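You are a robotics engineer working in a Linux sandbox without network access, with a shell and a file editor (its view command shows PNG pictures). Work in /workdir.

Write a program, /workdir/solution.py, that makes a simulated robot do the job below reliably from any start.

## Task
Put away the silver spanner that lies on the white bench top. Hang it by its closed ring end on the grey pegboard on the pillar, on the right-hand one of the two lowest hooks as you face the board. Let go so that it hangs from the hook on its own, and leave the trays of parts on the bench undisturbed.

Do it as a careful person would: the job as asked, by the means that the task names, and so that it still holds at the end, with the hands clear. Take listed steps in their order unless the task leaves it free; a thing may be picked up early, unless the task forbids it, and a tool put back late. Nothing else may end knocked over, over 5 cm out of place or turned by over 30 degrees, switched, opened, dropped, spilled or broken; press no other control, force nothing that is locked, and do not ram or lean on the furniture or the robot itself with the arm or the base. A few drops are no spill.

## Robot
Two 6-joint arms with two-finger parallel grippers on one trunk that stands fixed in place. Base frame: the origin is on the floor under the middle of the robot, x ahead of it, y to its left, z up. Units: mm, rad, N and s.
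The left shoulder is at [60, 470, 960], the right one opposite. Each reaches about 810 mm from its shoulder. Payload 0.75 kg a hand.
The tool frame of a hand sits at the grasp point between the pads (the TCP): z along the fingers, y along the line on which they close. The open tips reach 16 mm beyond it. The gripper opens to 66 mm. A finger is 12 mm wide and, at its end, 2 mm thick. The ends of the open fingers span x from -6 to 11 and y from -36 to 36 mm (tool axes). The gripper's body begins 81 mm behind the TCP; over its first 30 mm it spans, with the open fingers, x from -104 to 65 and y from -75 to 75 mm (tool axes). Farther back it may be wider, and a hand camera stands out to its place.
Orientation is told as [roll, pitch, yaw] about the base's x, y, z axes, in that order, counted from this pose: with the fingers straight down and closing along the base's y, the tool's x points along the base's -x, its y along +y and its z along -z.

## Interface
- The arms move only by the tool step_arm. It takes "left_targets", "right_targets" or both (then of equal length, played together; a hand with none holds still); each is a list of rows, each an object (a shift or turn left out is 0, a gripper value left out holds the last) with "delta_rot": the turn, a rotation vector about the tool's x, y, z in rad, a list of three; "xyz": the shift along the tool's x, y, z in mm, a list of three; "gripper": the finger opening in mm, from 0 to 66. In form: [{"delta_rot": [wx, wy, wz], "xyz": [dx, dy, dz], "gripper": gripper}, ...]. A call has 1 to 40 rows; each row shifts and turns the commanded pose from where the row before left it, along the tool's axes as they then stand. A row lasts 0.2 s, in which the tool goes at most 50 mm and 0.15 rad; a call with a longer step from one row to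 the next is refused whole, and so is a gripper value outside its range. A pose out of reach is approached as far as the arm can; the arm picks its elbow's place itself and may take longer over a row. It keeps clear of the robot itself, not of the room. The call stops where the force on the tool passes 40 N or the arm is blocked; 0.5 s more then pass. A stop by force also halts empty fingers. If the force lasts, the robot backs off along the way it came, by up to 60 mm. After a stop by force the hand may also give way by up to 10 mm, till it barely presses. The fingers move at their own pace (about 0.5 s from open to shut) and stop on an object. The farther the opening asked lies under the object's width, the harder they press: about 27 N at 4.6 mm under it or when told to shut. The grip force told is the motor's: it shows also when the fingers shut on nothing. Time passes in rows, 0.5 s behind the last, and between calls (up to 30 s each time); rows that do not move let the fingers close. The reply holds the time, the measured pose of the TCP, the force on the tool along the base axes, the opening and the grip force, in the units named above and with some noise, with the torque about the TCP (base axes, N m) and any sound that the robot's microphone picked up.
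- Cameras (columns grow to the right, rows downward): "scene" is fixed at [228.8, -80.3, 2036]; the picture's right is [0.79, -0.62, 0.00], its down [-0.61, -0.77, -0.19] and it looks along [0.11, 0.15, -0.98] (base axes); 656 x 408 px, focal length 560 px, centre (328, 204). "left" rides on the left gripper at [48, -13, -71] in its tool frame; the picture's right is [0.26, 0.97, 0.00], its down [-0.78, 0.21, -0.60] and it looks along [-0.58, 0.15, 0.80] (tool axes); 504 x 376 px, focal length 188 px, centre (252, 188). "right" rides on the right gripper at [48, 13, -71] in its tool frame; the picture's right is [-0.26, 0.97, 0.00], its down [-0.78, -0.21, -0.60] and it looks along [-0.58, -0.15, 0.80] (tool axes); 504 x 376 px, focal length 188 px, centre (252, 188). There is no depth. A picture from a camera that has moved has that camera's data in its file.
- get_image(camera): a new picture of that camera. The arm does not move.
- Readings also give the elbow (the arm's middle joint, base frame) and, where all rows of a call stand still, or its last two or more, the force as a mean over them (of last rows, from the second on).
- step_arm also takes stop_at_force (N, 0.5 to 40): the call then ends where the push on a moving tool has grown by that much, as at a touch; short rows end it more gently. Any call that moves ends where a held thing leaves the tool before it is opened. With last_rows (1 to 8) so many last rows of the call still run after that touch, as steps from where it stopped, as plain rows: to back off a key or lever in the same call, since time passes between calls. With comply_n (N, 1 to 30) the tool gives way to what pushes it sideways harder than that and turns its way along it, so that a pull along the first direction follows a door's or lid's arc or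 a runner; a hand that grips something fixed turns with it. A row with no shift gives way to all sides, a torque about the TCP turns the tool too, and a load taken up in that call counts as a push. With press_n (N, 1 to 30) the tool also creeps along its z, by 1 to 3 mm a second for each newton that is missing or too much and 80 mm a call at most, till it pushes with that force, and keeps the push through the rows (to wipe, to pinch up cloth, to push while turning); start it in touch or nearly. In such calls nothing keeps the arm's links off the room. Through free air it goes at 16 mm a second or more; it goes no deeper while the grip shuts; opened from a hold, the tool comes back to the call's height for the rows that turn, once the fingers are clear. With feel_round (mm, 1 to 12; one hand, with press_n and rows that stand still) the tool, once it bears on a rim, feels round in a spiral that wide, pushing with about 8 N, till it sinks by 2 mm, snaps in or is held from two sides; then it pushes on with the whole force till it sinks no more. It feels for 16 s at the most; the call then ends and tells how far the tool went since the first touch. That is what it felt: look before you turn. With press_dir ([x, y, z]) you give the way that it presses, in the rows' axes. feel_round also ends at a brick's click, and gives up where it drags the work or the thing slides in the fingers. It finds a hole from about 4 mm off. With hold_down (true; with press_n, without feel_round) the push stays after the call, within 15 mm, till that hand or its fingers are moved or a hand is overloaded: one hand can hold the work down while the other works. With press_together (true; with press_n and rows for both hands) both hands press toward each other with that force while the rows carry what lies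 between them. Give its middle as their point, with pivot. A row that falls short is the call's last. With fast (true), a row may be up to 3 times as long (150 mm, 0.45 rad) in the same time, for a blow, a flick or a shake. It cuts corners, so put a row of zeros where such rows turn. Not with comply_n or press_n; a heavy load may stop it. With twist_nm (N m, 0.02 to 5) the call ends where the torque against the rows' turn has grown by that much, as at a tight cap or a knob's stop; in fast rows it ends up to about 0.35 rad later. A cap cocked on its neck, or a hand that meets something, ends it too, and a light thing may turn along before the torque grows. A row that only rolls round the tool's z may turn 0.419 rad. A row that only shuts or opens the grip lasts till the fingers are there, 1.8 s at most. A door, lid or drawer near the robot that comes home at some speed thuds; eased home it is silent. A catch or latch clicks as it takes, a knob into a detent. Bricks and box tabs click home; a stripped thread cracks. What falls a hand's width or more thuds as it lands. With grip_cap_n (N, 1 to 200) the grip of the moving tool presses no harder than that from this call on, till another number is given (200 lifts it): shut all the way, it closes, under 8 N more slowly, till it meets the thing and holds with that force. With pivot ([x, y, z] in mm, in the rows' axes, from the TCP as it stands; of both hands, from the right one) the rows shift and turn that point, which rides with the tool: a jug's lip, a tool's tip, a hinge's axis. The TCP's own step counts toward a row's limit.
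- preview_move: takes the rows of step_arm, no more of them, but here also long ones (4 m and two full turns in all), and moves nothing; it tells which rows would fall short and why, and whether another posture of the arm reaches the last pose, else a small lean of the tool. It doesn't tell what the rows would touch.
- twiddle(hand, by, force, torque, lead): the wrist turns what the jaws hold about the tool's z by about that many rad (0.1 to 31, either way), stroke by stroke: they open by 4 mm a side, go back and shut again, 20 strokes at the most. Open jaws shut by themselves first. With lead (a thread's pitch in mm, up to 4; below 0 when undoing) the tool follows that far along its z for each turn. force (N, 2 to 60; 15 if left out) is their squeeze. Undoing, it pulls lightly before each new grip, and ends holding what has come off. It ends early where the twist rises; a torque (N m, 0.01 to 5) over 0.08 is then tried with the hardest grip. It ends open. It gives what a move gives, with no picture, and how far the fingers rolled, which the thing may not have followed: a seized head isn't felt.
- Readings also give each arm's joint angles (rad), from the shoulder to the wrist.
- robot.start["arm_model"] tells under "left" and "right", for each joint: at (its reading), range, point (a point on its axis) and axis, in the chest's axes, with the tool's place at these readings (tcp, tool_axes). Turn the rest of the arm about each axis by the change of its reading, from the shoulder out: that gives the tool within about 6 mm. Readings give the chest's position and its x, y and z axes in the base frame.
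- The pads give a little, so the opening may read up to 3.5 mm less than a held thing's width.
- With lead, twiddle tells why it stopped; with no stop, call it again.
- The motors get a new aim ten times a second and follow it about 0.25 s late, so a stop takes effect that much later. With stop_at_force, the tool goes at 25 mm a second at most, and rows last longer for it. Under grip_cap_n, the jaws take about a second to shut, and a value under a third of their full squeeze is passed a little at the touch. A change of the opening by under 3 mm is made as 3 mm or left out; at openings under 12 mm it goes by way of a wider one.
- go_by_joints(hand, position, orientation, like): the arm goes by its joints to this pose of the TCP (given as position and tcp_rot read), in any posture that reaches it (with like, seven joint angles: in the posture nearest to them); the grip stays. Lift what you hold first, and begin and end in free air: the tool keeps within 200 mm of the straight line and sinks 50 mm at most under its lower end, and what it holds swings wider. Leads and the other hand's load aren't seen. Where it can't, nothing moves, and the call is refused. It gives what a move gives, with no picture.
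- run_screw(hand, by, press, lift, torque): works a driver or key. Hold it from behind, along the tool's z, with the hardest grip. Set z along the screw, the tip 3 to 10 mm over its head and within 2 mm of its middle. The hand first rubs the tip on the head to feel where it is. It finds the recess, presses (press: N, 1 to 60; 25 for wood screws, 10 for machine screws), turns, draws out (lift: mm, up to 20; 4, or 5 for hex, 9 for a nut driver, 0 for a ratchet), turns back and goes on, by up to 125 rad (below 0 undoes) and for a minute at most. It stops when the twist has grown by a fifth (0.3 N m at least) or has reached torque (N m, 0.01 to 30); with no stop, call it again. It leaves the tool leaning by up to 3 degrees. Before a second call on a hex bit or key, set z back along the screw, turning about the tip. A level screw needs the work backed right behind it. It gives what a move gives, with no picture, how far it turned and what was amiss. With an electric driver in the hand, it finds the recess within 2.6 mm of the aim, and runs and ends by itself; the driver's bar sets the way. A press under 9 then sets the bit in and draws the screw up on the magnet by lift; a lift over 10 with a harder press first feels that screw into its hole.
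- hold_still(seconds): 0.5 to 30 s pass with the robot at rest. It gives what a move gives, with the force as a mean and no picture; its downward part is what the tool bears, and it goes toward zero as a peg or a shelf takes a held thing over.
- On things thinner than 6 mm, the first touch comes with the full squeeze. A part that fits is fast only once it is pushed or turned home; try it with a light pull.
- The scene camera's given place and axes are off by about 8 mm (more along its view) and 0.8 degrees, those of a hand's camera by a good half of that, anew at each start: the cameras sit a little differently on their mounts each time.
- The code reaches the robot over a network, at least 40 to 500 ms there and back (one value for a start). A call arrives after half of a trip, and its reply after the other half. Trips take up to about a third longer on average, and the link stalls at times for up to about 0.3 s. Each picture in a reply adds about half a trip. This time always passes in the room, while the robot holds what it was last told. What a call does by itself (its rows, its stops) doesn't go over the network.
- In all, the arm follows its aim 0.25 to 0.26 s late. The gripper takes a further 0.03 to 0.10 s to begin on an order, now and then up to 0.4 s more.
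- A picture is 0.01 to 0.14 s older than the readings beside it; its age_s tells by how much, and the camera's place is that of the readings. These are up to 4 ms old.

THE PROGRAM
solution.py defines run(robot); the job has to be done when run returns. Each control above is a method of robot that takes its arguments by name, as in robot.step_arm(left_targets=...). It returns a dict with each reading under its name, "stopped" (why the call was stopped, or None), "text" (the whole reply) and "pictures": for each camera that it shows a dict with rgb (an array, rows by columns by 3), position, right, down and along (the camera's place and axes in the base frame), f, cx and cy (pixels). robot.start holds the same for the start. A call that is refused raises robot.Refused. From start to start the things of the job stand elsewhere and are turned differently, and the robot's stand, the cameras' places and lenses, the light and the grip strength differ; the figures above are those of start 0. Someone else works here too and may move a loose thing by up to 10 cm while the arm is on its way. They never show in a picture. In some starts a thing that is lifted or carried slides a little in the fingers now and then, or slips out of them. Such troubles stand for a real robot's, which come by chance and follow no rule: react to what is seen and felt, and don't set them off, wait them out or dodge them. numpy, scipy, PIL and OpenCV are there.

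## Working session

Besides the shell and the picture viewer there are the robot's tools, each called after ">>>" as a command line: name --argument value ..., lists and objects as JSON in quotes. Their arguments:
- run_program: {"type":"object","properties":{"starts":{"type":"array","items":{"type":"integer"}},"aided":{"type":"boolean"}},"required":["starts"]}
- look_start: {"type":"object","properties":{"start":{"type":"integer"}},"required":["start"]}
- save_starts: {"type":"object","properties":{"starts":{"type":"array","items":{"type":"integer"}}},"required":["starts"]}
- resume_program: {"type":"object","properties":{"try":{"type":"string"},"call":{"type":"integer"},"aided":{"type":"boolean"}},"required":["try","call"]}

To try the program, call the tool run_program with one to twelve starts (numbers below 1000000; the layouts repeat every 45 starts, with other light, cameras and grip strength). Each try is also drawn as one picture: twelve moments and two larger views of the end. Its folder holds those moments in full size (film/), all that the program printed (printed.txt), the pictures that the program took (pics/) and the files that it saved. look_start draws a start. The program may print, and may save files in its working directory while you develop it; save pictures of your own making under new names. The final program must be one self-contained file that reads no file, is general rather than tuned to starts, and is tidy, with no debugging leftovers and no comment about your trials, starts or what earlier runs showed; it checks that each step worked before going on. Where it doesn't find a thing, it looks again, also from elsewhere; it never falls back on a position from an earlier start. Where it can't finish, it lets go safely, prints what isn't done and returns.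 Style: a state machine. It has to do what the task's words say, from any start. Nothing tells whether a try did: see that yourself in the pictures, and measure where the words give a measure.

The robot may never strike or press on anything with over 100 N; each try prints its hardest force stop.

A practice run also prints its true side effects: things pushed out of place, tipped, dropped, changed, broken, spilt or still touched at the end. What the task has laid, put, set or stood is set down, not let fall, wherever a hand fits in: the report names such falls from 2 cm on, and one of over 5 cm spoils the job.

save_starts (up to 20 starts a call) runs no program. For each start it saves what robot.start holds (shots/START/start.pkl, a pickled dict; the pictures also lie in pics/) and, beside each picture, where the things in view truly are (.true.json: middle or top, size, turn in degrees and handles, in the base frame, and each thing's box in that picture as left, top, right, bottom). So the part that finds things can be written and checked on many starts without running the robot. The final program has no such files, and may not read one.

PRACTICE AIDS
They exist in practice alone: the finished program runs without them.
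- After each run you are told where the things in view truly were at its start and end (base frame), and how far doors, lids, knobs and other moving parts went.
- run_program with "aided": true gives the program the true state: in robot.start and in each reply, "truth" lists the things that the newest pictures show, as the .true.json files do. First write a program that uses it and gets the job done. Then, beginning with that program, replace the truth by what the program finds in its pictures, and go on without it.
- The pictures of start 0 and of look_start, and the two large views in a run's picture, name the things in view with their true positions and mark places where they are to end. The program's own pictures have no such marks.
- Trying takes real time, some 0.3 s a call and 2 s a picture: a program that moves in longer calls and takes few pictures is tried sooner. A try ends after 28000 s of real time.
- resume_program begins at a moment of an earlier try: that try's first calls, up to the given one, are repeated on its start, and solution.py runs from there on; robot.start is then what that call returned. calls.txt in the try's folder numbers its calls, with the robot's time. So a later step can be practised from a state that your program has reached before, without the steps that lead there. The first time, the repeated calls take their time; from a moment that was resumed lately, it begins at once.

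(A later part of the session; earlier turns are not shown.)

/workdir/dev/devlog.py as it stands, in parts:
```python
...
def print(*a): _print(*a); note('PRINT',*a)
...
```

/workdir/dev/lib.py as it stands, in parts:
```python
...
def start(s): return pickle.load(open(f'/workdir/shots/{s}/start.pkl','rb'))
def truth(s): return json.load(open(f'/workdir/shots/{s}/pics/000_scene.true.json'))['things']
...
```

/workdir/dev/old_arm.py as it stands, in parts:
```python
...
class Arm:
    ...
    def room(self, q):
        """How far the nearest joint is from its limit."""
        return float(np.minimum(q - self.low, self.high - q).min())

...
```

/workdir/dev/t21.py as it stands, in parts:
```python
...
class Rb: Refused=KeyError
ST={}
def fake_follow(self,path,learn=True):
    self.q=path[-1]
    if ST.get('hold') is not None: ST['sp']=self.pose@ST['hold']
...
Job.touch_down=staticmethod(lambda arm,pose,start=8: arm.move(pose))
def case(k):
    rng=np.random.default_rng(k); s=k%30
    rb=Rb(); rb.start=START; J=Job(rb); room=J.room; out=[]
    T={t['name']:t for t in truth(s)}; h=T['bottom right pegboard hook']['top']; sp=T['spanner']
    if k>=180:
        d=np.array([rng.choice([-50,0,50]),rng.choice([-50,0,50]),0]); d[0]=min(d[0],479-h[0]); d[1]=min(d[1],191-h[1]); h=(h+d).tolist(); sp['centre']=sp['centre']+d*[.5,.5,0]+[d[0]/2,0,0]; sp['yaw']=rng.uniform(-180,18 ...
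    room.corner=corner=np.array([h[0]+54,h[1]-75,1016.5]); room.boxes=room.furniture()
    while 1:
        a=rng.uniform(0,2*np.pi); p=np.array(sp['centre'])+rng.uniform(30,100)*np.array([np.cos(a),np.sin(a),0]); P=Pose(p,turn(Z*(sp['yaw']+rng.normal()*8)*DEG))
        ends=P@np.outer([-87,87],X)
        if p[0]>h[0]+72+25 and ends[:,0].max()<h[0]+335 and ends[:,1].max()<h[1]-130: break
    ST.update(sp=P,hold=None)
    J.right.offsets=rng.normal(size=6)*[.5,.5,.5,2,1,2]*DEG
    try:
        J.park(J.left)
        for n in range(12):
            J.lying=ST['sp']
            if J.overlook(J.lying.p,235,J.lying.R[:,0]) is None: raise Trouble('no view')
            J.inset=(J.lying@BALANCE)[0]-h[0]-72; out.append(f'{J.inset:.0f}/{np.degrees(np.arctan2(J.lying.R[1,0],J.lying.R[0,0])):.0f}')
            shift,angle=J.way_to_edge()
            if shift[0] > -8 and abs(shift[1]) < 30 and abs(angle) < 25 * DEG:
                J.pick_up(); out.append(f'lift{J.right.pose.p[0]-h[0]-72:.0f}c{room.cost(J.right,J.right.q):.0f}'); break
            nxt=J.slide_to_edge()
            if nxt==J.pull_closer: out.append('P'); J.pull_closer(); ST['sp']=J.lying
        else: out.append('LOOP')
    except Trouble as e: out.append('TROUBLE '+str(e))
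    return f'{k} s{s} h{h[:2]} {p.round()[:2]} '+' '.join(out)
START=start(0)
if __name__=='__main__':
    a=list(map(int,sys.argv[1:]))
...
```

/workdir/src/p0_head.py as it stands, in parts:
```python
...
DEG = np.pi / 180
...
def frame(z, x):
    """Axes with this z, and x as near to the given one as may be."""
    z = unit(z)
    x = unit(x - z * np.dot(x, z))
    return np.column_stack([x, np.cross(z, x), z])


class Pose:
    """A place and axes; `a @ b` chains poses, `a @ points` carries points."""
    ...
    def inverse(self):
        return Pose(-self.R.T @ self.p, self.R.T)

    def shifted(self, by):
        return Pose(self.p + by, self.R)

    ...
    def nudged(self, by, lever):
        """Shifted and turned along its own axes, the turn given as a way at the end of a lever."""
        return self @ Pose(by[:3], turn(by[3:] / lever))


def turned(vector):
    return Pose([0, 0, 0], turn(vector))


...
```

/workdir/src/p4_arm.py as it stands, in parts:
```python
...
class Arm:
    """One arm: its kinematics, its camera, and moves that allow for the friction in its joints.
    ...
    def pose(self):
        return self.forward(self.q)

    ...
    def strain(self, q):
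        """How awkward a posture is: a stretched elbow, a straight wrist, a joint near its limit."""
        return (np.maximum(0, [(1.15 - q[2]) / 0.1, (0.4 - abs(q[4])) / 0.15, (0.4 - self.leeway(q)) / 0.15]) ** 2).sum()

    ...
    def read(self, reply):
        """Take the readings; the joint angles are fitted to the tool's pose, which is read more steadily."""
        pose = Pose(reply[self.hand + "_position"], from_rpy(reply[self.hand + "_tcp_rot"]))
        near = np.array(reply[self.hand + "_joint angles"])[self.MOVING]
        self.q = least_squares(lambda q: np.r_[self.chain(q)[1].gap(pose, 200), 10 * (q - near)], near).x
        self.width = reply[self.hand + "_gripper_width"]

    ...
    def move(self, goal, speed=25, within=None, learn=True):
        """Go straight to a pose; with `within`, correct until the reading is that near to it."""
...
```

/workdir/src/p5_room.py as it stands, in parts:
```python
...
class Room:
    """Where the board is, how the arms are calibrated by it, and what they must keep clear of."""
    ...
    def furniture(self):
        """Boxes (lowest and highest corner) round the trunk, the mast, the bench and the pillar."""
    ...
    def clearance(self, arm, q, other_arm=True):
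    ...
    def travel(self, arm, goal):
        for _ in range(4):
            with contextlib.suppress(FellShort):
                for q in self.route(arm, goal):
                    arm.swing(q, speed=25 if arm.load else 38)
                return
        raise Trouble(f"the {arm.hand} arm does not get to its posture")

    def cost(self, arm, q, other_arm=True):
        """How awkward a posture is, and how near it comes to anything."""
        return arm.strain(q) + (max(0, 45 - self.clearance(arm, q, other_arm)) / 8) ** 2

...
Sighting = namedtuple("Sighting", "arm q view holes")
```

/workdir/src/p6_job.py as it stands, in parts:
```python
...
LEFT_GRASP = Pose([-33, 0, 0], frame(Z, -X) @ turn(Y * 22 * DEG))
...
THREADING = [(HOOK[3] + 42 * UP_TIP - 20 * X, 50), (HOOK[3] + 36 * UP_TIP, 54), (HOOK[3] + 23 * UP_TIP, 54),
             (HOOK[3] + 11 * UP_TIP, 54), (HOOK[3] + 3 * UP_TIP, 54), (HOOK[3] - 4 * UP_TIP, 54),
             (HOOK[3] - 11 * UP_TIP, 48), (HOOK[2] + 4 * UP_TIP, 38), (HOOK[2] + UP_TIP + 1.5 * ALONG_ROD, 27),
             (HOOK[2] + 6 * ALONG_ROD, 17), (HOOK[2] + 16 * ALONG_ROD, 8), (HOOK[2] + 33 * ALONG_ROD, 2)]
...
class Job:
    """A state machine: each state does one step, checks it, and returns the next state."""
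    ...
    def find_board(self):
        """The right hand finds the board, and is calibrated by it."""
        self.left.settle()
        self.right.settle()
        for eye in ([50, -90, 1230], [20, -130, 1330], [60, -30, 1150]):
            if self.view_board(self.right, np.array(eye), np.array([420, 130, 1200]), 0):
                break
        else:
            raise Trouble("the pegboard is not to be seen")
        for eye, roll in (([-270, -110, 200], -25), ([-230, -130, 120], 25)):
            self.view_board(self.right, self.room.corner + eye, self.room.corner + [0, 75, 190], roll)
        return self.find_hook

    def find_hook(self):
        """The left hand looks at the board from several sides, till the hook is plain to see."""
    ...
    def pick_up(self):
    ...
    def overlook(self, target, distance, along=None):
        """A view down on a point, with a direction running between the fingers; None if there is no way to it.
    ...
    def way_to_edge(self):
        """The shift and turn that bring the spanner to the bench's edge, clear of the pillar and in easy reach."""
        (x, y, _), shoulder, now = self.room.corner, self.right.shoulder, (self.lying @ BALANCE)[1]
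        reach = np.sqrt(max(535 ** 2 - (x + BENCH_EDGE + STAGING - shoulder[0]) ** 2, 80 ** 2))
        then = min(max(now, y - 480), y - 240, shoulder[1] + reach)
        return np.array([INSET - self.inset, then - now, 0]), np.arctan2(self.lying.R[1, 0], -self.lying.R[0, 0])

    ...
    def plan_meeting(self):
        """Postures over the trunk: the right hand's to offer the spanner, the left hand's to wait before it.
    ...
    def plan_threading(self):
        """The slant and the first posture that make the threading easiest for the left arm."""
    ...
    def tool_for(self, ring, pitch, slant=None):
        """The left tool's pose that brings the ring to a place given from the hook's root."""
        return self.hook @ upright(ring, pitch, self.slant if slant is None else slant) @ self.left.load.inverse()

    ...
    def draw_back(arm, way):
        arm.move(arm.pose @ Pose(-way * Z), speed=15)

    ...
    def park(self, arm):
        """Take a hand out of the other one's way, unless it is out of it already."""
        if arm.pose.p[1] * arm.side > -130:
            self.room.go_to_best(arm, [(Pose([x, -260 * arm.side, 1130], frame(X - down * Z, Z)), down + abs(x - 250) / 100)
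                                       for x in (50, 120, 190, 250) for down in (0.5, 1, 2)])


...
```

```bash
cd /workdir && cat > dev/t26.py <<'EOF'
# offline: whole motion plan with a perfect arm, over a grid of rooms
exec(open('dev/t21.py').read().split('def case')[0])
START=start(0)
def case(a):
    hx,hy,k=a; rng=np.random.default_rng(k+hx*7+hy)
    rb=Rb(); rb.start=START; J=Job(rb); room=J.room; out=[]; L,R=J.left,J.right; step=''
    corner=np.array([hx+54,hy-75,1016.5])
    def sight(s,arm):
        if s.corner is None: s.corner=corner; s.boxes=s.furniture()
        return True
    Room.sight_board=sight
    globals()['find_hook']=lambda v,h:np.array([0,75,225.])
    room.sightings=[Sighting(0,0,0,np.zeros((1,3)))]
    for arm in (L,R): arm.offsets=rng.normal(size=6)*[.5,.5,.5,2,1,2]*DEG
    worst=[99]
    def ff(self,path,learn=True):
        if step not in('thread','slide','pick','meet2'):
            old=room.corner,room.boxes; room.corner=corner; room.boxes=room.furniture()
            c=min(room.clearance(self,q) for q in path); room.corner,room.boxes=old
            if c<12: out.append(f'[{step} clear {c:.0f}]')
        fake_follow(self,path)
    Arm.follow=ff
    ST.update(sp=Pose([hx+72+24,min(hy-330,-200),804],frame(Z,-X)),hold=None)
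    try:
        step='board'; J.find_board(); step='hook'; J.find_hook(); step='park'; J.park(L)
        J.lying=ST['sp']; J.inset=17; shift,_=J.way_to_edge(); ST['sp']=J.lying=J.lying.shifted(shift*Y)
        step='look'; J.overlook(J.lying.p,235,J.lying.R[:,0])
        step='pick'; J.pick_up(); out.append(f'carry{room.cost(R,R.q):.0f}')
        R.load=turned(Y*rng.choice([0,0,-20,-40])*DEG)@R.load
        step='meet'; sag=R.load; R.load=R.pose.inverse()@ST['sp']; o,w=J.plan_meeting(); room.travel(L,w); room.travel(R,o); R.load=sag
        step='meet2'; sp=(R.pose@R.load).nudged(rng.normal(size=6)*[5,5,5,8,4,3],100); L.move(sp@LEFT_GRASP@Pose(-45*Z)); L.move(sp@LEFT_GRASP); out.append(f'L{L.strain(L.q):.0f}')
        L.load=(L.pose.inverse()@sp)@turned(Y*rng.uniform(-6,6)*DEG); R.load=None; ST['hold']=None; J.draw_back(R,80)
        step='go'; J.park(R); J.slant,b=J.plan_threading(); room.travel(L,b)
        step='thread'; st=[]
        for ring,p in THREADING: L.move(J.tool_for(ring,p)); st.append(L.strain(L.q))
        out.append(f'slant{J.slant} strain{max(st):.0f}'); L.load=None; rel=L.pose
        for away in ([0,0,-50],[0,0,-85],[10,-35,-85],[10,35,-85],[0,0,-100]): step='thread'; out.append('.'); L.move(rel@Pose(away))
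    except Trouble as e: out.append(f'TROUBLE {step} {e}')
    return f'{hx} {hy} '+' '.join(out).replace('. ','.')
if __name__=='__main__':
    print(sorted(Counter(tuple(t['top'][:2]) for s in range(30) for t in truth(s) if 'hook' in t['name']).items()))
    with Pool(2) as P:
        for r in P.imap(case,[(hx,hy,k) for hx in range(229,530,50) for hy in range(-9,242,50) for k in range(1)]): print(r,flush=True)
EOF
python3 dev/t26.py
```

```text
[((229.0, 141.0), 1), ((379.0, 91.0), 4), ((379.0, 141.0), 4), ((379.0, 191.0), 2), ((429.0, 41.0), 2), ((429.0, 91.0), 5), ((429.0, 141.0), 11), ((479.0, 91.0), 1)]
229 -9 carry0 L0 slant20 strain1 .....
229 41 carry0 L0 slant12 strain0 .....
229 91 [hook clear 8] carry0 L0 slant8 strain0 .....
229 141 [hook clear -38] carry0 L0 slant8 strain0 .....
229 191 [hook clear -62] [hook clear -26] [hook clear 1] carry0 L1 slant8 strain0 .....
229 241 TROUBLE board the right arm cannot get to [  52.  42.1183.]
279 -9 carry0 L0 slant16 strain0 .....
279 41 carry0 L0 slant8 strain0 .....
279 91 carry0 L0 slant4 strain0 .....
279 141 [hook clear 3] carry0 L0 slant4 strain0 .....
279 191 [hook clear -44] [hook clear -17] carry0 L0 slant4 strain0 .....
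279 241 [hook clear -77] [hook clear -31] [hook clear -28] carry0 L5 slant4 strain0 .....
329 -9 carry0 L0 slant20 strain1 .....
329 41 carry0 L0 slant12 strain0 .....
329 91 carry0 L0 slant4 strain0 .....
329 141 [hook clear 6] carry0 L0 slant0 strain0 .....
329 191 [hook clear -23] carry0 L0 slant0 strain0 .....
329 241 [hook clear -38] carry0 L0 slant0 strain0 .....
379 -9 carry0 L0 slant20 strain1 .....
379 41 carry0 L0 slant12 strain1 .....
379 91 carry0 L0 slant4 strain0 .....
379 141 carry0 L0 slant0 strain0 .....
379 191 carry0 L0 slant0 strain0 .....
379 241 [hook clear -7] carry0 L0 slant0 strain0 .....
429 -9 carry0 L0 slant16 strain1 .....
429 41 carry0 L0 slant16 strain0 .....
429 91 carry0 L0 slant4 strain0 .....
429 141 carry0 L0 slant0 strain0 .....
429 191 carry0 L0 slant0 strain0 .....
429 241 [hook clear -3] carry0 L0 slant0 strain0 .....
479 -9 carry0 L0 slant20 strain29 .....
479 41 carry0 L0 slant16 strain2 .....
479 91 carry0 L0 slant4 strain0 .....
479 141 carry0 L0 slant0 strain0 .....
479 191 carry0 L0 slant0 strain0 .....
479 241 carry0 L0 slant0 strain0 .....
529 -9 carry0 L0 slant16 strain34 .....
529 41 carry0 L0 slant16 strain20 .....
529 91 carry0 L0 slant12 strain0 .....
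529 141 carry0 L0 slant4 strain0 .....
529 191 carry0 L0 slant0 strain0 .....
529 241 carry0 L0 slant0 strain0 .....
```

```bash
cd /workdir && ls && wc -l src/*.py && cat src/p0_head.py src/p1_vision.py
```

```text
bak
dev
pics
runs
shots
solution.py
src
start0
tools_a.py
tools_b.py
tools_c.py
v
   97 src/p0_head.py
  105 src/p1_vision.py
  151 src/p2_spanner.py
  123 src/p3_board.py
  217 src/p4_arm.py
  159 src/p5_room.py
  572 src/p6_job.py
 1424 total
"""Hang the spanner from the bench on the lower right hook of the pegboard.

The right hand picks the spanner up and passes it to the left hand, which holds it so that its
camera looks through the ring. The board's holes tell that camera where the hook is.
Units: mm, rad, N. Rotation matrices hold a frame's axes as columns.
"""
import contextlib
import itertools
from collections import Counter, namedtuple

import cv2
import numpy as np
from scipy import ndimage
from scipy.linalg import block_diag
from scipy.optimize import least_squares, minimize
from scipy.sparse.csgraph import dijkstra
from scipy.spatial import cKDTree
from scipy.spatial.distance import cdist
from scipy.spatial.transform import Rotation

X, Y, Z = np.eye(3)
DEG = np.pi / 180


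# ---------------------------------------------------------------- geometry

def norm(v):
    return float(np.linalg.norm(v))


def unit(v):
    return np.asarray(v, float) / norm(v)


def turn(vector):
    return cv2.Rodrigues(np.asarray(vector, float))[0]


def turn_vector(R):
    return Rotation.from_matrix(R).as_rotvec()


def frame(z, x):
    """Axes with this z, and x as near to the given one as may be."""
    z = unit(z)
    x = unit(x - z * np.dot(x, z))
    return np.column_stack([x, np.cross(z, x), z])


class Pose:
    """A place and axes; `a @ b` chains poses, `a @ points` carries points."""

    def __init__(self, p, R=np.eye(3)):
        self.p, self.R = np.array(p, float), np.array(R, float)

    def __matmul__(self, other):
        if isinstance(other, Pose):
            return Pose(self.p + self.R @ other.p, self.R @ other.R)
        return self.p + np.asarray(other, float) @ self.R.T

    def inverse(self):
        return Pose(-self.R.T @ self.p, self.R.T)

    def shifted(self, by):
        return Pose(self.p + by, self.R)

    def toward(self, other, share):
        w = turn_vector(self.R.T @ other.R)
        return Pose(self.p + share * (other.p - self.p), self.R @ turn(share * w))

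    def angle_to(self, other):
        return norm(turn_vector(self.R.T @ other.R))

    def gap(self, other, lever):
        """Shift and turn from another pose to this one, the turn as a way at the end of a lever."""
        return np.r_[self.p - other.p, lever * turn_vector(self.R @ other.R.T)]

    def nudged(self, by, lever):
        """Shifted and turned along its own axes, the turn given as a way at the end of a lever."""
        return self @ Pose(by[:3], turn(by[3:] / lever))


def turned(vector):
    return Pose([0, 0, 0], turn(vector))


FINGERS_DOWN = np.diag([-1.0, 1.0, -1.0])


def from_rpy(rpy):
    return Rotation.from_euler("xyz", rpy).as_matrix() @ FINGERS_DOWN


def to_rpy(R):
    return Rotation.from_matrix(R @ FINGERS_DOWN).as_euler("xyz")


# ---------------------------------------------------------------- pictures and outlines

def camera_of(picture):
    axes = np.column_stack([picture["right"], picture["down"], picture["along"]])
    return Pose(picture["position"], Rotation.from_matrix(axes).as_matrix())


class View:
    """A picture with the pose of its camera (axes: right, down, along)."""

    def __init__(self, picture, camera=None):
        self.rgb = picture["rgb"]
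        self.f, self.centre = picture["f"], np.array([picture["cx"], picture["cy"]])
        self.camera = camera or camera_of(picture)
        self.fields = {}

    def pixels(self, points, camera=None):
        camera = camera or self.camera
        local = (points - camera.p) @ camera.R
        return self.centre + self.f * local[..., :2] / np.maximum(local[..., 2:], 1.0)

    def rays(self, pixels, camera=None):
        local = (pixels - self.centre) / self.f
        return np.column_stack([local, np.ones(len(local))]) @ (camera or self.camera).R.T

    def shows(self, points, margin=3):
        at = self.pixels(points)
        return np.all((at > margin) & (at < 2 * self.centre - margin), axis=-1)

    def brightness(self, points, camera=None):
        at = np.moveaxis(self.pixels(points, camera) - 0.5, -1, 0)[::-1]
        return ndimage.map_coordinates(self.rgb.mean(axis=2) + 5, at, order=1, mode="nearest")

    def flattened(self, plane, u, v):
        """The picture as it lies on a plane, sampled at these x and y of the plane."""
        points = plane @ np.stack([*np.meshgrid(u, v), np.zeros((len(v), len(u)))], axis=-1)
        at = (self.pixels(points) - 0.5).astype(np.float32)
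        image = cv2.remap(self.rgb, at[..., 0], at[..., 1], cv2.INTER_CUBIC, borderMode=cv2.BORDER_REPLICATE)
        return image, self.shows(points)

    def match(self, outline, blur, camera=None):
        """For each piece of an outline, how well the picture has an edge along it (-1 to 1)."""
        if blur not in self.fields:
            self.fields[blur] = edge_field(self.rgb, blur)
        a, b = self.pixels(outline[0], camera), self.pixels(outline[1], camera)
        at = np.moveaxis((a + b) / 2 - 0.5, -1, 0)[::-1]
        c, s = (ndimage.map_coordinates(part, at, order=1) for part in self.fields[blur])
        twice = 2 * np.arctan2(b[..., 1] - a[..., 1], b[..., 0] - a[..., 0])
        return -(c * np.cos(twice) + s * np.sin(twice))


def edge_field(rgb, blur):
    """Direction of the edges, as cosine and sine of twice the gradient's angle.

    Scaled by the contrast round about, since chrome may be lighter or darker than its background.
    """
    image = cv2.GaussianBlur(np.sqrt(rgb.astype(np.float32) + 10), (0, 0), 0.6)
    gx, gy = cv2.Scharr(image, -1, 1, 0) / 32, cv2.Scharr(image, -1, 0, 1) / 32
    xx, yy, xy = (cv2.GaussianBlur((a * b).mean(axis=2), (0, 0), blur) for a, b in ((gx, gx), (gy, gy), (gx, gy)))
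    scale = 0.5 * (xx + yy) + 0.5 * cv2.GaussianBlur(xx + yy, (0, 0), 2.5 * blur + 1) + 0.004
    return 0.75 * (xx - yy) / scale, 1.5 * xy / scale


def pieces(*lines, step=2.0):
    """Cut polylines into short pieces: an array of their starts and one of their ends."""
    starts, ends = [], []
    for line in map(np.array, lines):
        way = np.r_[0, np.cumsum(np.linalg.norm(np.diff(line, axis=0), axis=1))]
        even = np.linspace(0, way[-1], max(2, round(way[-1] / step) + 1))
        points = np.column_stack([np.interp(even, way, part) for part in line.T])
        starts.append(points[:-1])
        ends.append(points[1:])
    return np.array([np.vstack(starts), np.vstack(ends)])


def arc(x, radius, begin=0, end=360):
    angle = np.linspace(begin, end, 73) * DEG
    return np.column_stack([x + radius * np.cos(angle), radius * np.sin(angle), 0 * angle])


def climb(score, start, steps):
    """The nearest maximum of a score, and its value."""
    simplex = np.vstack([start, start + np.diag(steps)])
    best = minimize(lambda x: -score(x), start, method="Nelder-Mead",
                    options={"initial_simplex": simplex, "xatol": 0.03, "fatol": 1e-4, "maxfev": 90 * len(start)})
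    return best.x, -best.fun


# The ends of the open fingers as the hand's camera sees them, in the tool frame.
FINGER_END = np.array([[-11.4, 35.7, -18], [-0.35, 33, 16.6], [9.4, 33.3, 16.6], [13.8, 45.3, -7]])
FINGER_EDGES = pieces(FINGER_END, FINGER_END * [1, -1, 1], step=1.5)


def true_mount(view, mount):
    """Where a hand's camera sits in the tool frame, by where it sees the open fingers."""
    def score(shift, blur):
        return view.match(FINGER_EDGES, blur, mount.shifted(shift)).mean()

    shift = max(map(np.array, itertools.product(range(-12, 13, 2), range(-12, 13, 2), (-6.0, 0.0, 6.0))),
                key=lambda shift: score(shift, 2.0))
    for blur in (2.0, 0.8):
        shift, _ = climb(lambda shift: score(shift, blur), shift, np.full(3, blur))
    return mount.shifted(shift)
```

```bash
cd /workdir && cat src/p2_spanner.py src/p3_board.py
```

```text
# ---------------------------------------------------------------- the spanner

# Its frame: origin in the middle, x from the ring to the open end, z along the ring's bore.
RING = np.array([-76.7, 0, 0])
BORE_RADIUS, HALF_HEIGHT = 7.3, 4.1
SHAFT_SIDE = np.array([[-65, 6.9, 0], [-55, 5.9, 0], [-25, 5.7, 0], [5, 5.9, 0], [35, 6.7, 0], [47, 7.5, 0], [58, 9, 0]])
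SHAFT = pieces(SHAFT_SIDE, SHAFT_SIDE * [1, -1, 1], step=3.0)
RIM, BORE = pieces(arc(RING[0], 10.2), step=1.5), pieces(arc(RING[0], BORE_RADIUS), step=1.5)
HEAD = pieces(arc(72, 14.4, 40, 320), [[81, 6.6, 0], *arc(73, 6.6, 90, 270), [81, -6.6, 0]])
BEYOND_ENDS = pieces(*([[96 * end, side, 0], [150 * end, side, 0]] for end in (1, -1) for side in (6, -6)), step=3.0)

Fit = namedtuple("Fit", "pose score shaft ring head")


def ring_outline(eye):
    """The ring's edges that show from a place in the spanner's frame."""
    face = np.sign(eye[2]) * HALF_HEIGHT * Z
    rim, bore = (RIM - face).mean(axis=0), (BORE - face).mean(axis=0)
    outside = np.sum((eye - rim) * (rim - RING) * [1, 1, 0], axis=1) > 0
    mouth = bore + (eye - bore) * 2 * HALF_HEIGHT / (abs(eye[2]) + HALF_HEIGHT)
    inside = np.linalg.norm(mouth - face - RING, axis=1) < BORE_RADIUS
    return np.concatenate([RIM + face, BORE + face, RIM[:, outside] - face, BORE[:, inside] - face], axis=1)


def spanner_outline(view, pose):
    """The spanner's edges that a view shows, and for each of shaft, ring and head their weights."""
    eye = pose.inverse() @ view.camera.p
    parts = [SHAFT, ring_outline(eye), HEAD + 2 * np.sign(eye[2]) * Z]
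    outline = np.concatenate(parts, axis=1)
    weights = block_diag(*(np.full(part.shape[1], 1 / part.shape[1]) for part in parts))
    return outline, weights * view.shows(pose @ outline[0], margin=5)


def fit_spanner(view, guess, depth, tilts, trust=(1, 1, 1)):
    """Refine a pose. It may stray by about `depth` along the line of sight and `tilts` about its x and y."""
    axes = frame(guess.p - view.camera.p, guess.R[:, 0])

    def pose(x):
        return Pose(guess.p + axes @ (x[:3] * [1, 1, 3]), guess.R @ turn(x[3:] / [20, 40, 70]))

    def score(x):
        stray = (3 * x[2] / depth) ** 2 + np.sum((x[3:5] / [20, 40] / tilts) ** 2)
        return view.match(pose(x) @ outline, blur) @ shares - 0.006 * stray

    x = np.zeros(6)
    for blur in (2.4, 1.3, 0.8):
        outline, weights = spanner_outline(view, pose(x))
        shares = trust @ weights / max(np.sum(trust @ weights), 0.5)
        x, _ = climb(score, x, np.full(6, 0.8 * blur))
    matches = view.match(pose(x) @ outline, blur)
    return Fit(pose(x), matches @ shares, *(weights @ matches / np.maximum(weights.sum(axis=1), 0.5)))


def lying_guesses(view, middle, span, grain, count):
    """The level poses within `span` of a point, and as high, that look most like the spanner."""
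    axis = np.arange(-span - 90, span + 90, grain)
    image, shown = view.flattened(Pose(middle + 2 * Z), axis, axis)
    field = [part * shown for part in edge_field(image, 1.0)]
    parts = [SHAFT, RIM, BORE, HEAD, BEYOND_ENDS]
    outline = np.concatenate(parts, axis=1)
    weights = np.concatenate([np.full(part.shape[1], share / part.shape[1])
                              for part, share in zip(parts, (0.4, 0.15, 0.15, 0.3, -0.3))])
    half = int(152 / grain) + 1
    best, best_heading = np.full(shown.shape, -1.0), np.zeros(shown.shape)
    for heading in np.arange(0, 360, 2.5) * DEG:
        a, b = (outline @ turn(Z * heading).T)[..., :2]
        column, row = np.round((a + b) / 2 / grain + half).astype(int).T
        twice = 2 * np.arctan2(*(b - a).T[::-1])
        score = np.zeros(shown.shape)
        for part, sign in zip(field, (np.cos(twice), np.sin(twice))):
            kernel = np.zeros((2 * half + 1, 2 * half + 1), np.float32)
            np.add.at(kernel, (row, column), -sign * weights)
            score += cv2.filter2D(part, -1, kernel, borderType=cv2.BORDER_CONSTANT)
        best_heading[score > best] = heading
        best = np.maximum(best, score)
    within = np.abs(axis) <= span
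    rows, columns = np.nonzero((best == ndimage.maximum_filter(best, int(30 / grain))) & within & within[:, None])
    return [Pose(middle + [axis[columns[i]], axis[rows[i]], 0], turn(Z * best_heading[rows[i], columns[i]]))
            for i in np.argsort(-best[rows, columns])[:count]]


def fit_lying(view, guess):
    """Refine the pose of a spanner that lies flat."""
    fit = fit_spanner(view, guess, 6, (2 * DEG, 1.5 * DEG))
    return fit._replace(pose=Pose(fit.pose.p, frame(Z, fit.pose.R[:, 0])))


def find_lying(view, middle, span, grain, count):
    """Fits of the spanner lying round about a point, the best first.

    All its parts have to show, and the ground should be alike on both its sides, unlike at an edge.
    """
    def judged(fit):
        left, right = (view.brightness(fit.pose @ (np.outer(range(-55, 50, 5), X) + side * Y)) for side in (14, -14))
        alike = np.mean(np.abs(np.log(left / right)) < 0.4)
        return fit._replace(score=(2 * fit.score + min(fit.shaft, fit.ring, fit.head)) / 3 * (0.6 + 0.4 * alike))

    fits = [best_of(judged(fit_lying(view, guess @ turned(Z * end))) for end in (0, np.pi))
            for guess in lying_guesses(view, middle, span, grain, count)]
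    return sorted(fits, key=lambda fit: -fit.score)


def follow_lying(view, guess):
    """Fit the lying spanner again, within a finger's width of where it was seen."""
    outline, weights = spanner_outline(view, guess)
    near = [guess @ Pose([x, y, 0]) for x in range(-12, 13, 3) for y in range(-12, 13)]
    return fit_lying(view, max(near, key=lambda pose: view.match(pose @ outline, 1.3) @ weights.sum(axis=0)))


def find_held(view, guess, span, pivot=None):
    """Fits of the spanner in the air: first of its ring, within `span` of the guess, and from that of the rest.

    If the camera's own hand holds it, the fingers hide much, but the shaft runs through the `pivot` between them.
    """
    ring = guess @ RING
    distance = norm(ring - view.camera.p)
    across = np.arange(-span, span + 0.1, distance / 110)
    along = np.arange(-span, span + 0.1, distance / 22)
    grid = np.stack(np.meshgrid(across, across, along, indexing="ij"), axis=-1)
    grid[..., :2] *= 1 + grid[..., 2:] / distance
    shifts = grid @ frame(ring - view.camera.p, guess.R[:, 0]).T
    face = (guess @ ring_outline(guess.inverse() @ view.camera.p))[:, :RIM.shape[1] + BORE.shape[1]:2]
    scores = np.array([view.match(face[:, None, None] + layer[:, :, None], 1.3).mean(axis=-1) for layer in shifts])
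    peaks = scores == ndimage.maximum_filter(scores, 5)
    fits = []
    for shift in shifts[peaks][np.argsort(-scores[peaks])[:3]]:
        pose = guess.shifted(shift)
        if pivot is None:
            outline, weights = spanner_outline(view, pose)
            poses = [swung(pose, pitch * DEG, yaw * DEG) for pitch in range(-30, 31, 3) for yaw in range(-8, 9)]
            pose = max(poses, key=lambda pose: view.match(pose @ outline, 1.3) @ weights.sum(axis=0))
            fits.append(fit_spanner(view, pose, 15, (5 * DEG, 15 * DEG)))
        else:
            fit = fit_spanner(view, through(pose, pivot), 15, (3 * DEG, 1.5 * DEG), trust=(0.4, 1, 0.1))
            fits.append(fit._replace(pose=through(fit.pose, pivot)))
    return fits


def best_of(fits):
    return max(fits, key=lambda fit: fit.score, default=Fit(None, 0, 0, 0, 0))


def swung(pose, pitch, yaw=0.0):
    """The spanner turned about its ring."""
    return pose @ Pose(RING, turn([0, pitch, yaw])) @ Pose(-RING)


def through(pose, point):
    """The spanner pitched about its ring so that its shaft runs level with a point."""
    x, _, z = pose.inverse() @ point - RING
    return swung(pose, -np.arctan2(z, x))
# ---------------------------------------------------------------- the pegboard

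# Its frame has the base's axes and lies in its face, at the hole in its lower right corner.
PITCH = 25.0


def dark_spots(rgb):
    """Pixels at the middles of small spots that are darker than all round them."""
    grey = np.log(cv2.cvtColor(rgb, cv2.COLOR_RGB2GRAY).astype(np.float32) + 8)
    strength = 0
    for size in (1.2, 2.0, 3.2):
        soft = cv2.GaussianBlur(grey, (0, 0), size)
        xx, yy, xy = (cv2.Sobel(soft, -1, i, j) / 4 for i, j in ((2, 0), (0, 2), (1, 1)))
        strength = np.maximum(strength, size ** 2 * np.sqrt(np.maximum(xx * yy - xy ** 2, 0)) * (xx > 0))
    s = cv2.GaussianBlur(strength, (0, 0), 1.0)
    soft = cv2.GaussianBlur(grey, (0, 0), 0.8)
    rings = (np.abs(np.hypot(*np.mgrid[-r:r + 1, -r:r + 1]) - r) < 0.6 for r in (3, 5, 8, 12))
    apart = np.max([cv2.erode(soft, ring.astype(np.uint8)) for ring in rings], axis=0) > soft + 0.12
    v, u = np.add(np.nonzero(((s == ndimage.maximum_filter(s, 7)) & (s > 0.05) & apart)[3:-3, 3:-3]), 3)

    def peak(before, after):
        return (after - before) / (2 * (2 * s[v, u] - after - before) + 1e-9)

    return np.column_stack([u + peak(s[v, u - 1], s[v, u + 1]), v + peak(s[v - 1, u], s[v + 1, u])]) + 0.5


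def match_holes(view, spots, camera, slack, reach=np.inf):
    """The spots that lie within `slack` mm of a hole, among other such spots, and those holes."""
    rays = view.rays(spots, camera)
    hits = camera.p - rays * camera.p[0] / np.maximum(rays[:, :1], 0.05)
    holes = np.round(hits / PITCH) * PITCH
    near = (np.linalg.norm(hits - holes, axis=1) < slack) & (np.linalg.norm(holes, axis=1) < reach)
    spots, holes = spots[near], holes[near]
    company = cKDTree(np.unique(holes, axis=0)).query_ball_point(holes, 1.5 * PITCH, return_length=True) >= 4
    return spots[company], holes[company]


def fit_holes(view, spots, guess, stages):
    """The camera's pose before the board and the holes that it sees, or None if they are too few."""
    camera = guess
    for slack, reach in stages:
        seen, holes = match_holes(view, spots, camera, slack, reach)
        if len(holes) < 8:
            return None

        def misses(x):
            moved = camera.nudged(x, 200)
            return np.r_[(view.pixels(holes, moved) - seen).ravel(), moved.gap(guess, 10)[3:]]

        camera = camera.nudged(least_squares(misses, np.zeros(6), loss="soft_l1", f_scale=0.5).x, 200)
    return camera, holes


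def find_holes(view, least=40):
    """As fit_holes, with at least so many holes, from the camera's rough axes alone.

    The frame then lies at any one of the holes.
    """
    spots = dark_spots(view.rgb)
    rays = view.rays(spots)
    ahead = rays[:, 0] > 0.25 * np.linalg.norm(rays, axis=1)
    spots, slopes = spots[ahead], rays[ahead] / rays[ahead, :1]
    if len(spots) < least:
        return None
    tree = cKDTree(slopes)
    step = np.median(tree.query(slopes, 5)[0][:, 1:], axis=1)
    square = np.array(list(itertools.product([0], (-1, 0, 1), (-1, 0, 1))))
    uneven = tree.query(slopes[:, None] + step[:, None, None] * square)[0].max(axis=1) / step
    stages = [(7, 40), (6, 60), (5, 90), (4, 140), (4, 220), (3, 400), (3, 600)]
    fits = [fit_holes(view, spots, Pose(-slopes[i] * PITCH / step[i], view.camera.R), stages)
            for i in np.argsort(uneven)[:4]]
    return max((fit for fit in fits if fit and len(fit[1]) >= least), key=lambda fit: len(fit[1]), default=None)


def on_plain_ground(view, camera, holes):
    """Those of the holes that have an even surface all round, unlike spots at the board's edge."""
    around = holes[:, None] + np.array(list(itertools.product([0], (-7, 7), (-7, 7))))
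    grey = view.brightness(around, camera)
    return holes[grey.max(axis=1) < 1.3 * grey.min(axis=1)]


def hole_range(holes):
    """Lowest and highest y and z of the columns and rows that have several holes."""
    holes = np.unique(holes, axis=0)
    filled = [[line for line in set(part) if np.sum(part == line) >= 4] or [0.0] for part in holes.T]
    return np.array([min(lines) for lines in filled]), np.array([max(lines) for lines in filled])


# A hook's wire from the hole that holds it: down the board, out along the rod, and up the tip.
HOOK = np.array([[-4.0, 0, 0], [-5, 0, -20], [-82, 0, -15], [-92, 0, 3]])
HOOK_AXIS = pieces(HOOK[:2], HOOK[1:3], HOOK[2:], step=3.0)
WIRE_RADIUS = 2.5


def off_wire(point):
    """How far a point, given from a hook's root, is from the middle of its wire."""
    return float(np.linalg.norm(pieces(HOOK, step=0.5)[0] - point, axis=1).min())


def hook_score(views, root, blur=0.8):
    """How well the sides of a hook's wire show, with its root at this pose."""
    axis = root @ HOOK_AXIS
    total = weight = 0
    for view in views:
        sight = axis[0] - view.camera.p
        across = np.cross(axis[1] - axis[0], sight)
        length = np.linalg.norm(across, axis=1)
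        seen = length / np.sum(sight ** 2, axis=1) * view.shows(axis[0])
        for side in (WIRE_RADIUS, -WIRE_RADIUS):
            total += view.match(axis + side * across / length[:, None], blur) @ seen
            weight += seen.sum()
    return total / (weight + 0.02)


def find_hook(views, holes):
    """The root of the rightmost hook in the lowest row of hooks, or None."""
    _, (_, width, height) = hole_range(holes)
    roots = np.array(list(itertools.product([0], np.arange(0, width + 1, PITCH), np.arange(0, height + 1, PITCH))))
    scores = np.array([hook_score(views, Pose(root)) for root in roots])
    hooks = roots[scores > max(0.25, 0.55 * scores.max())]
    return min(hooks, key=lambda root: (root[2], root[1]), default=None)
```

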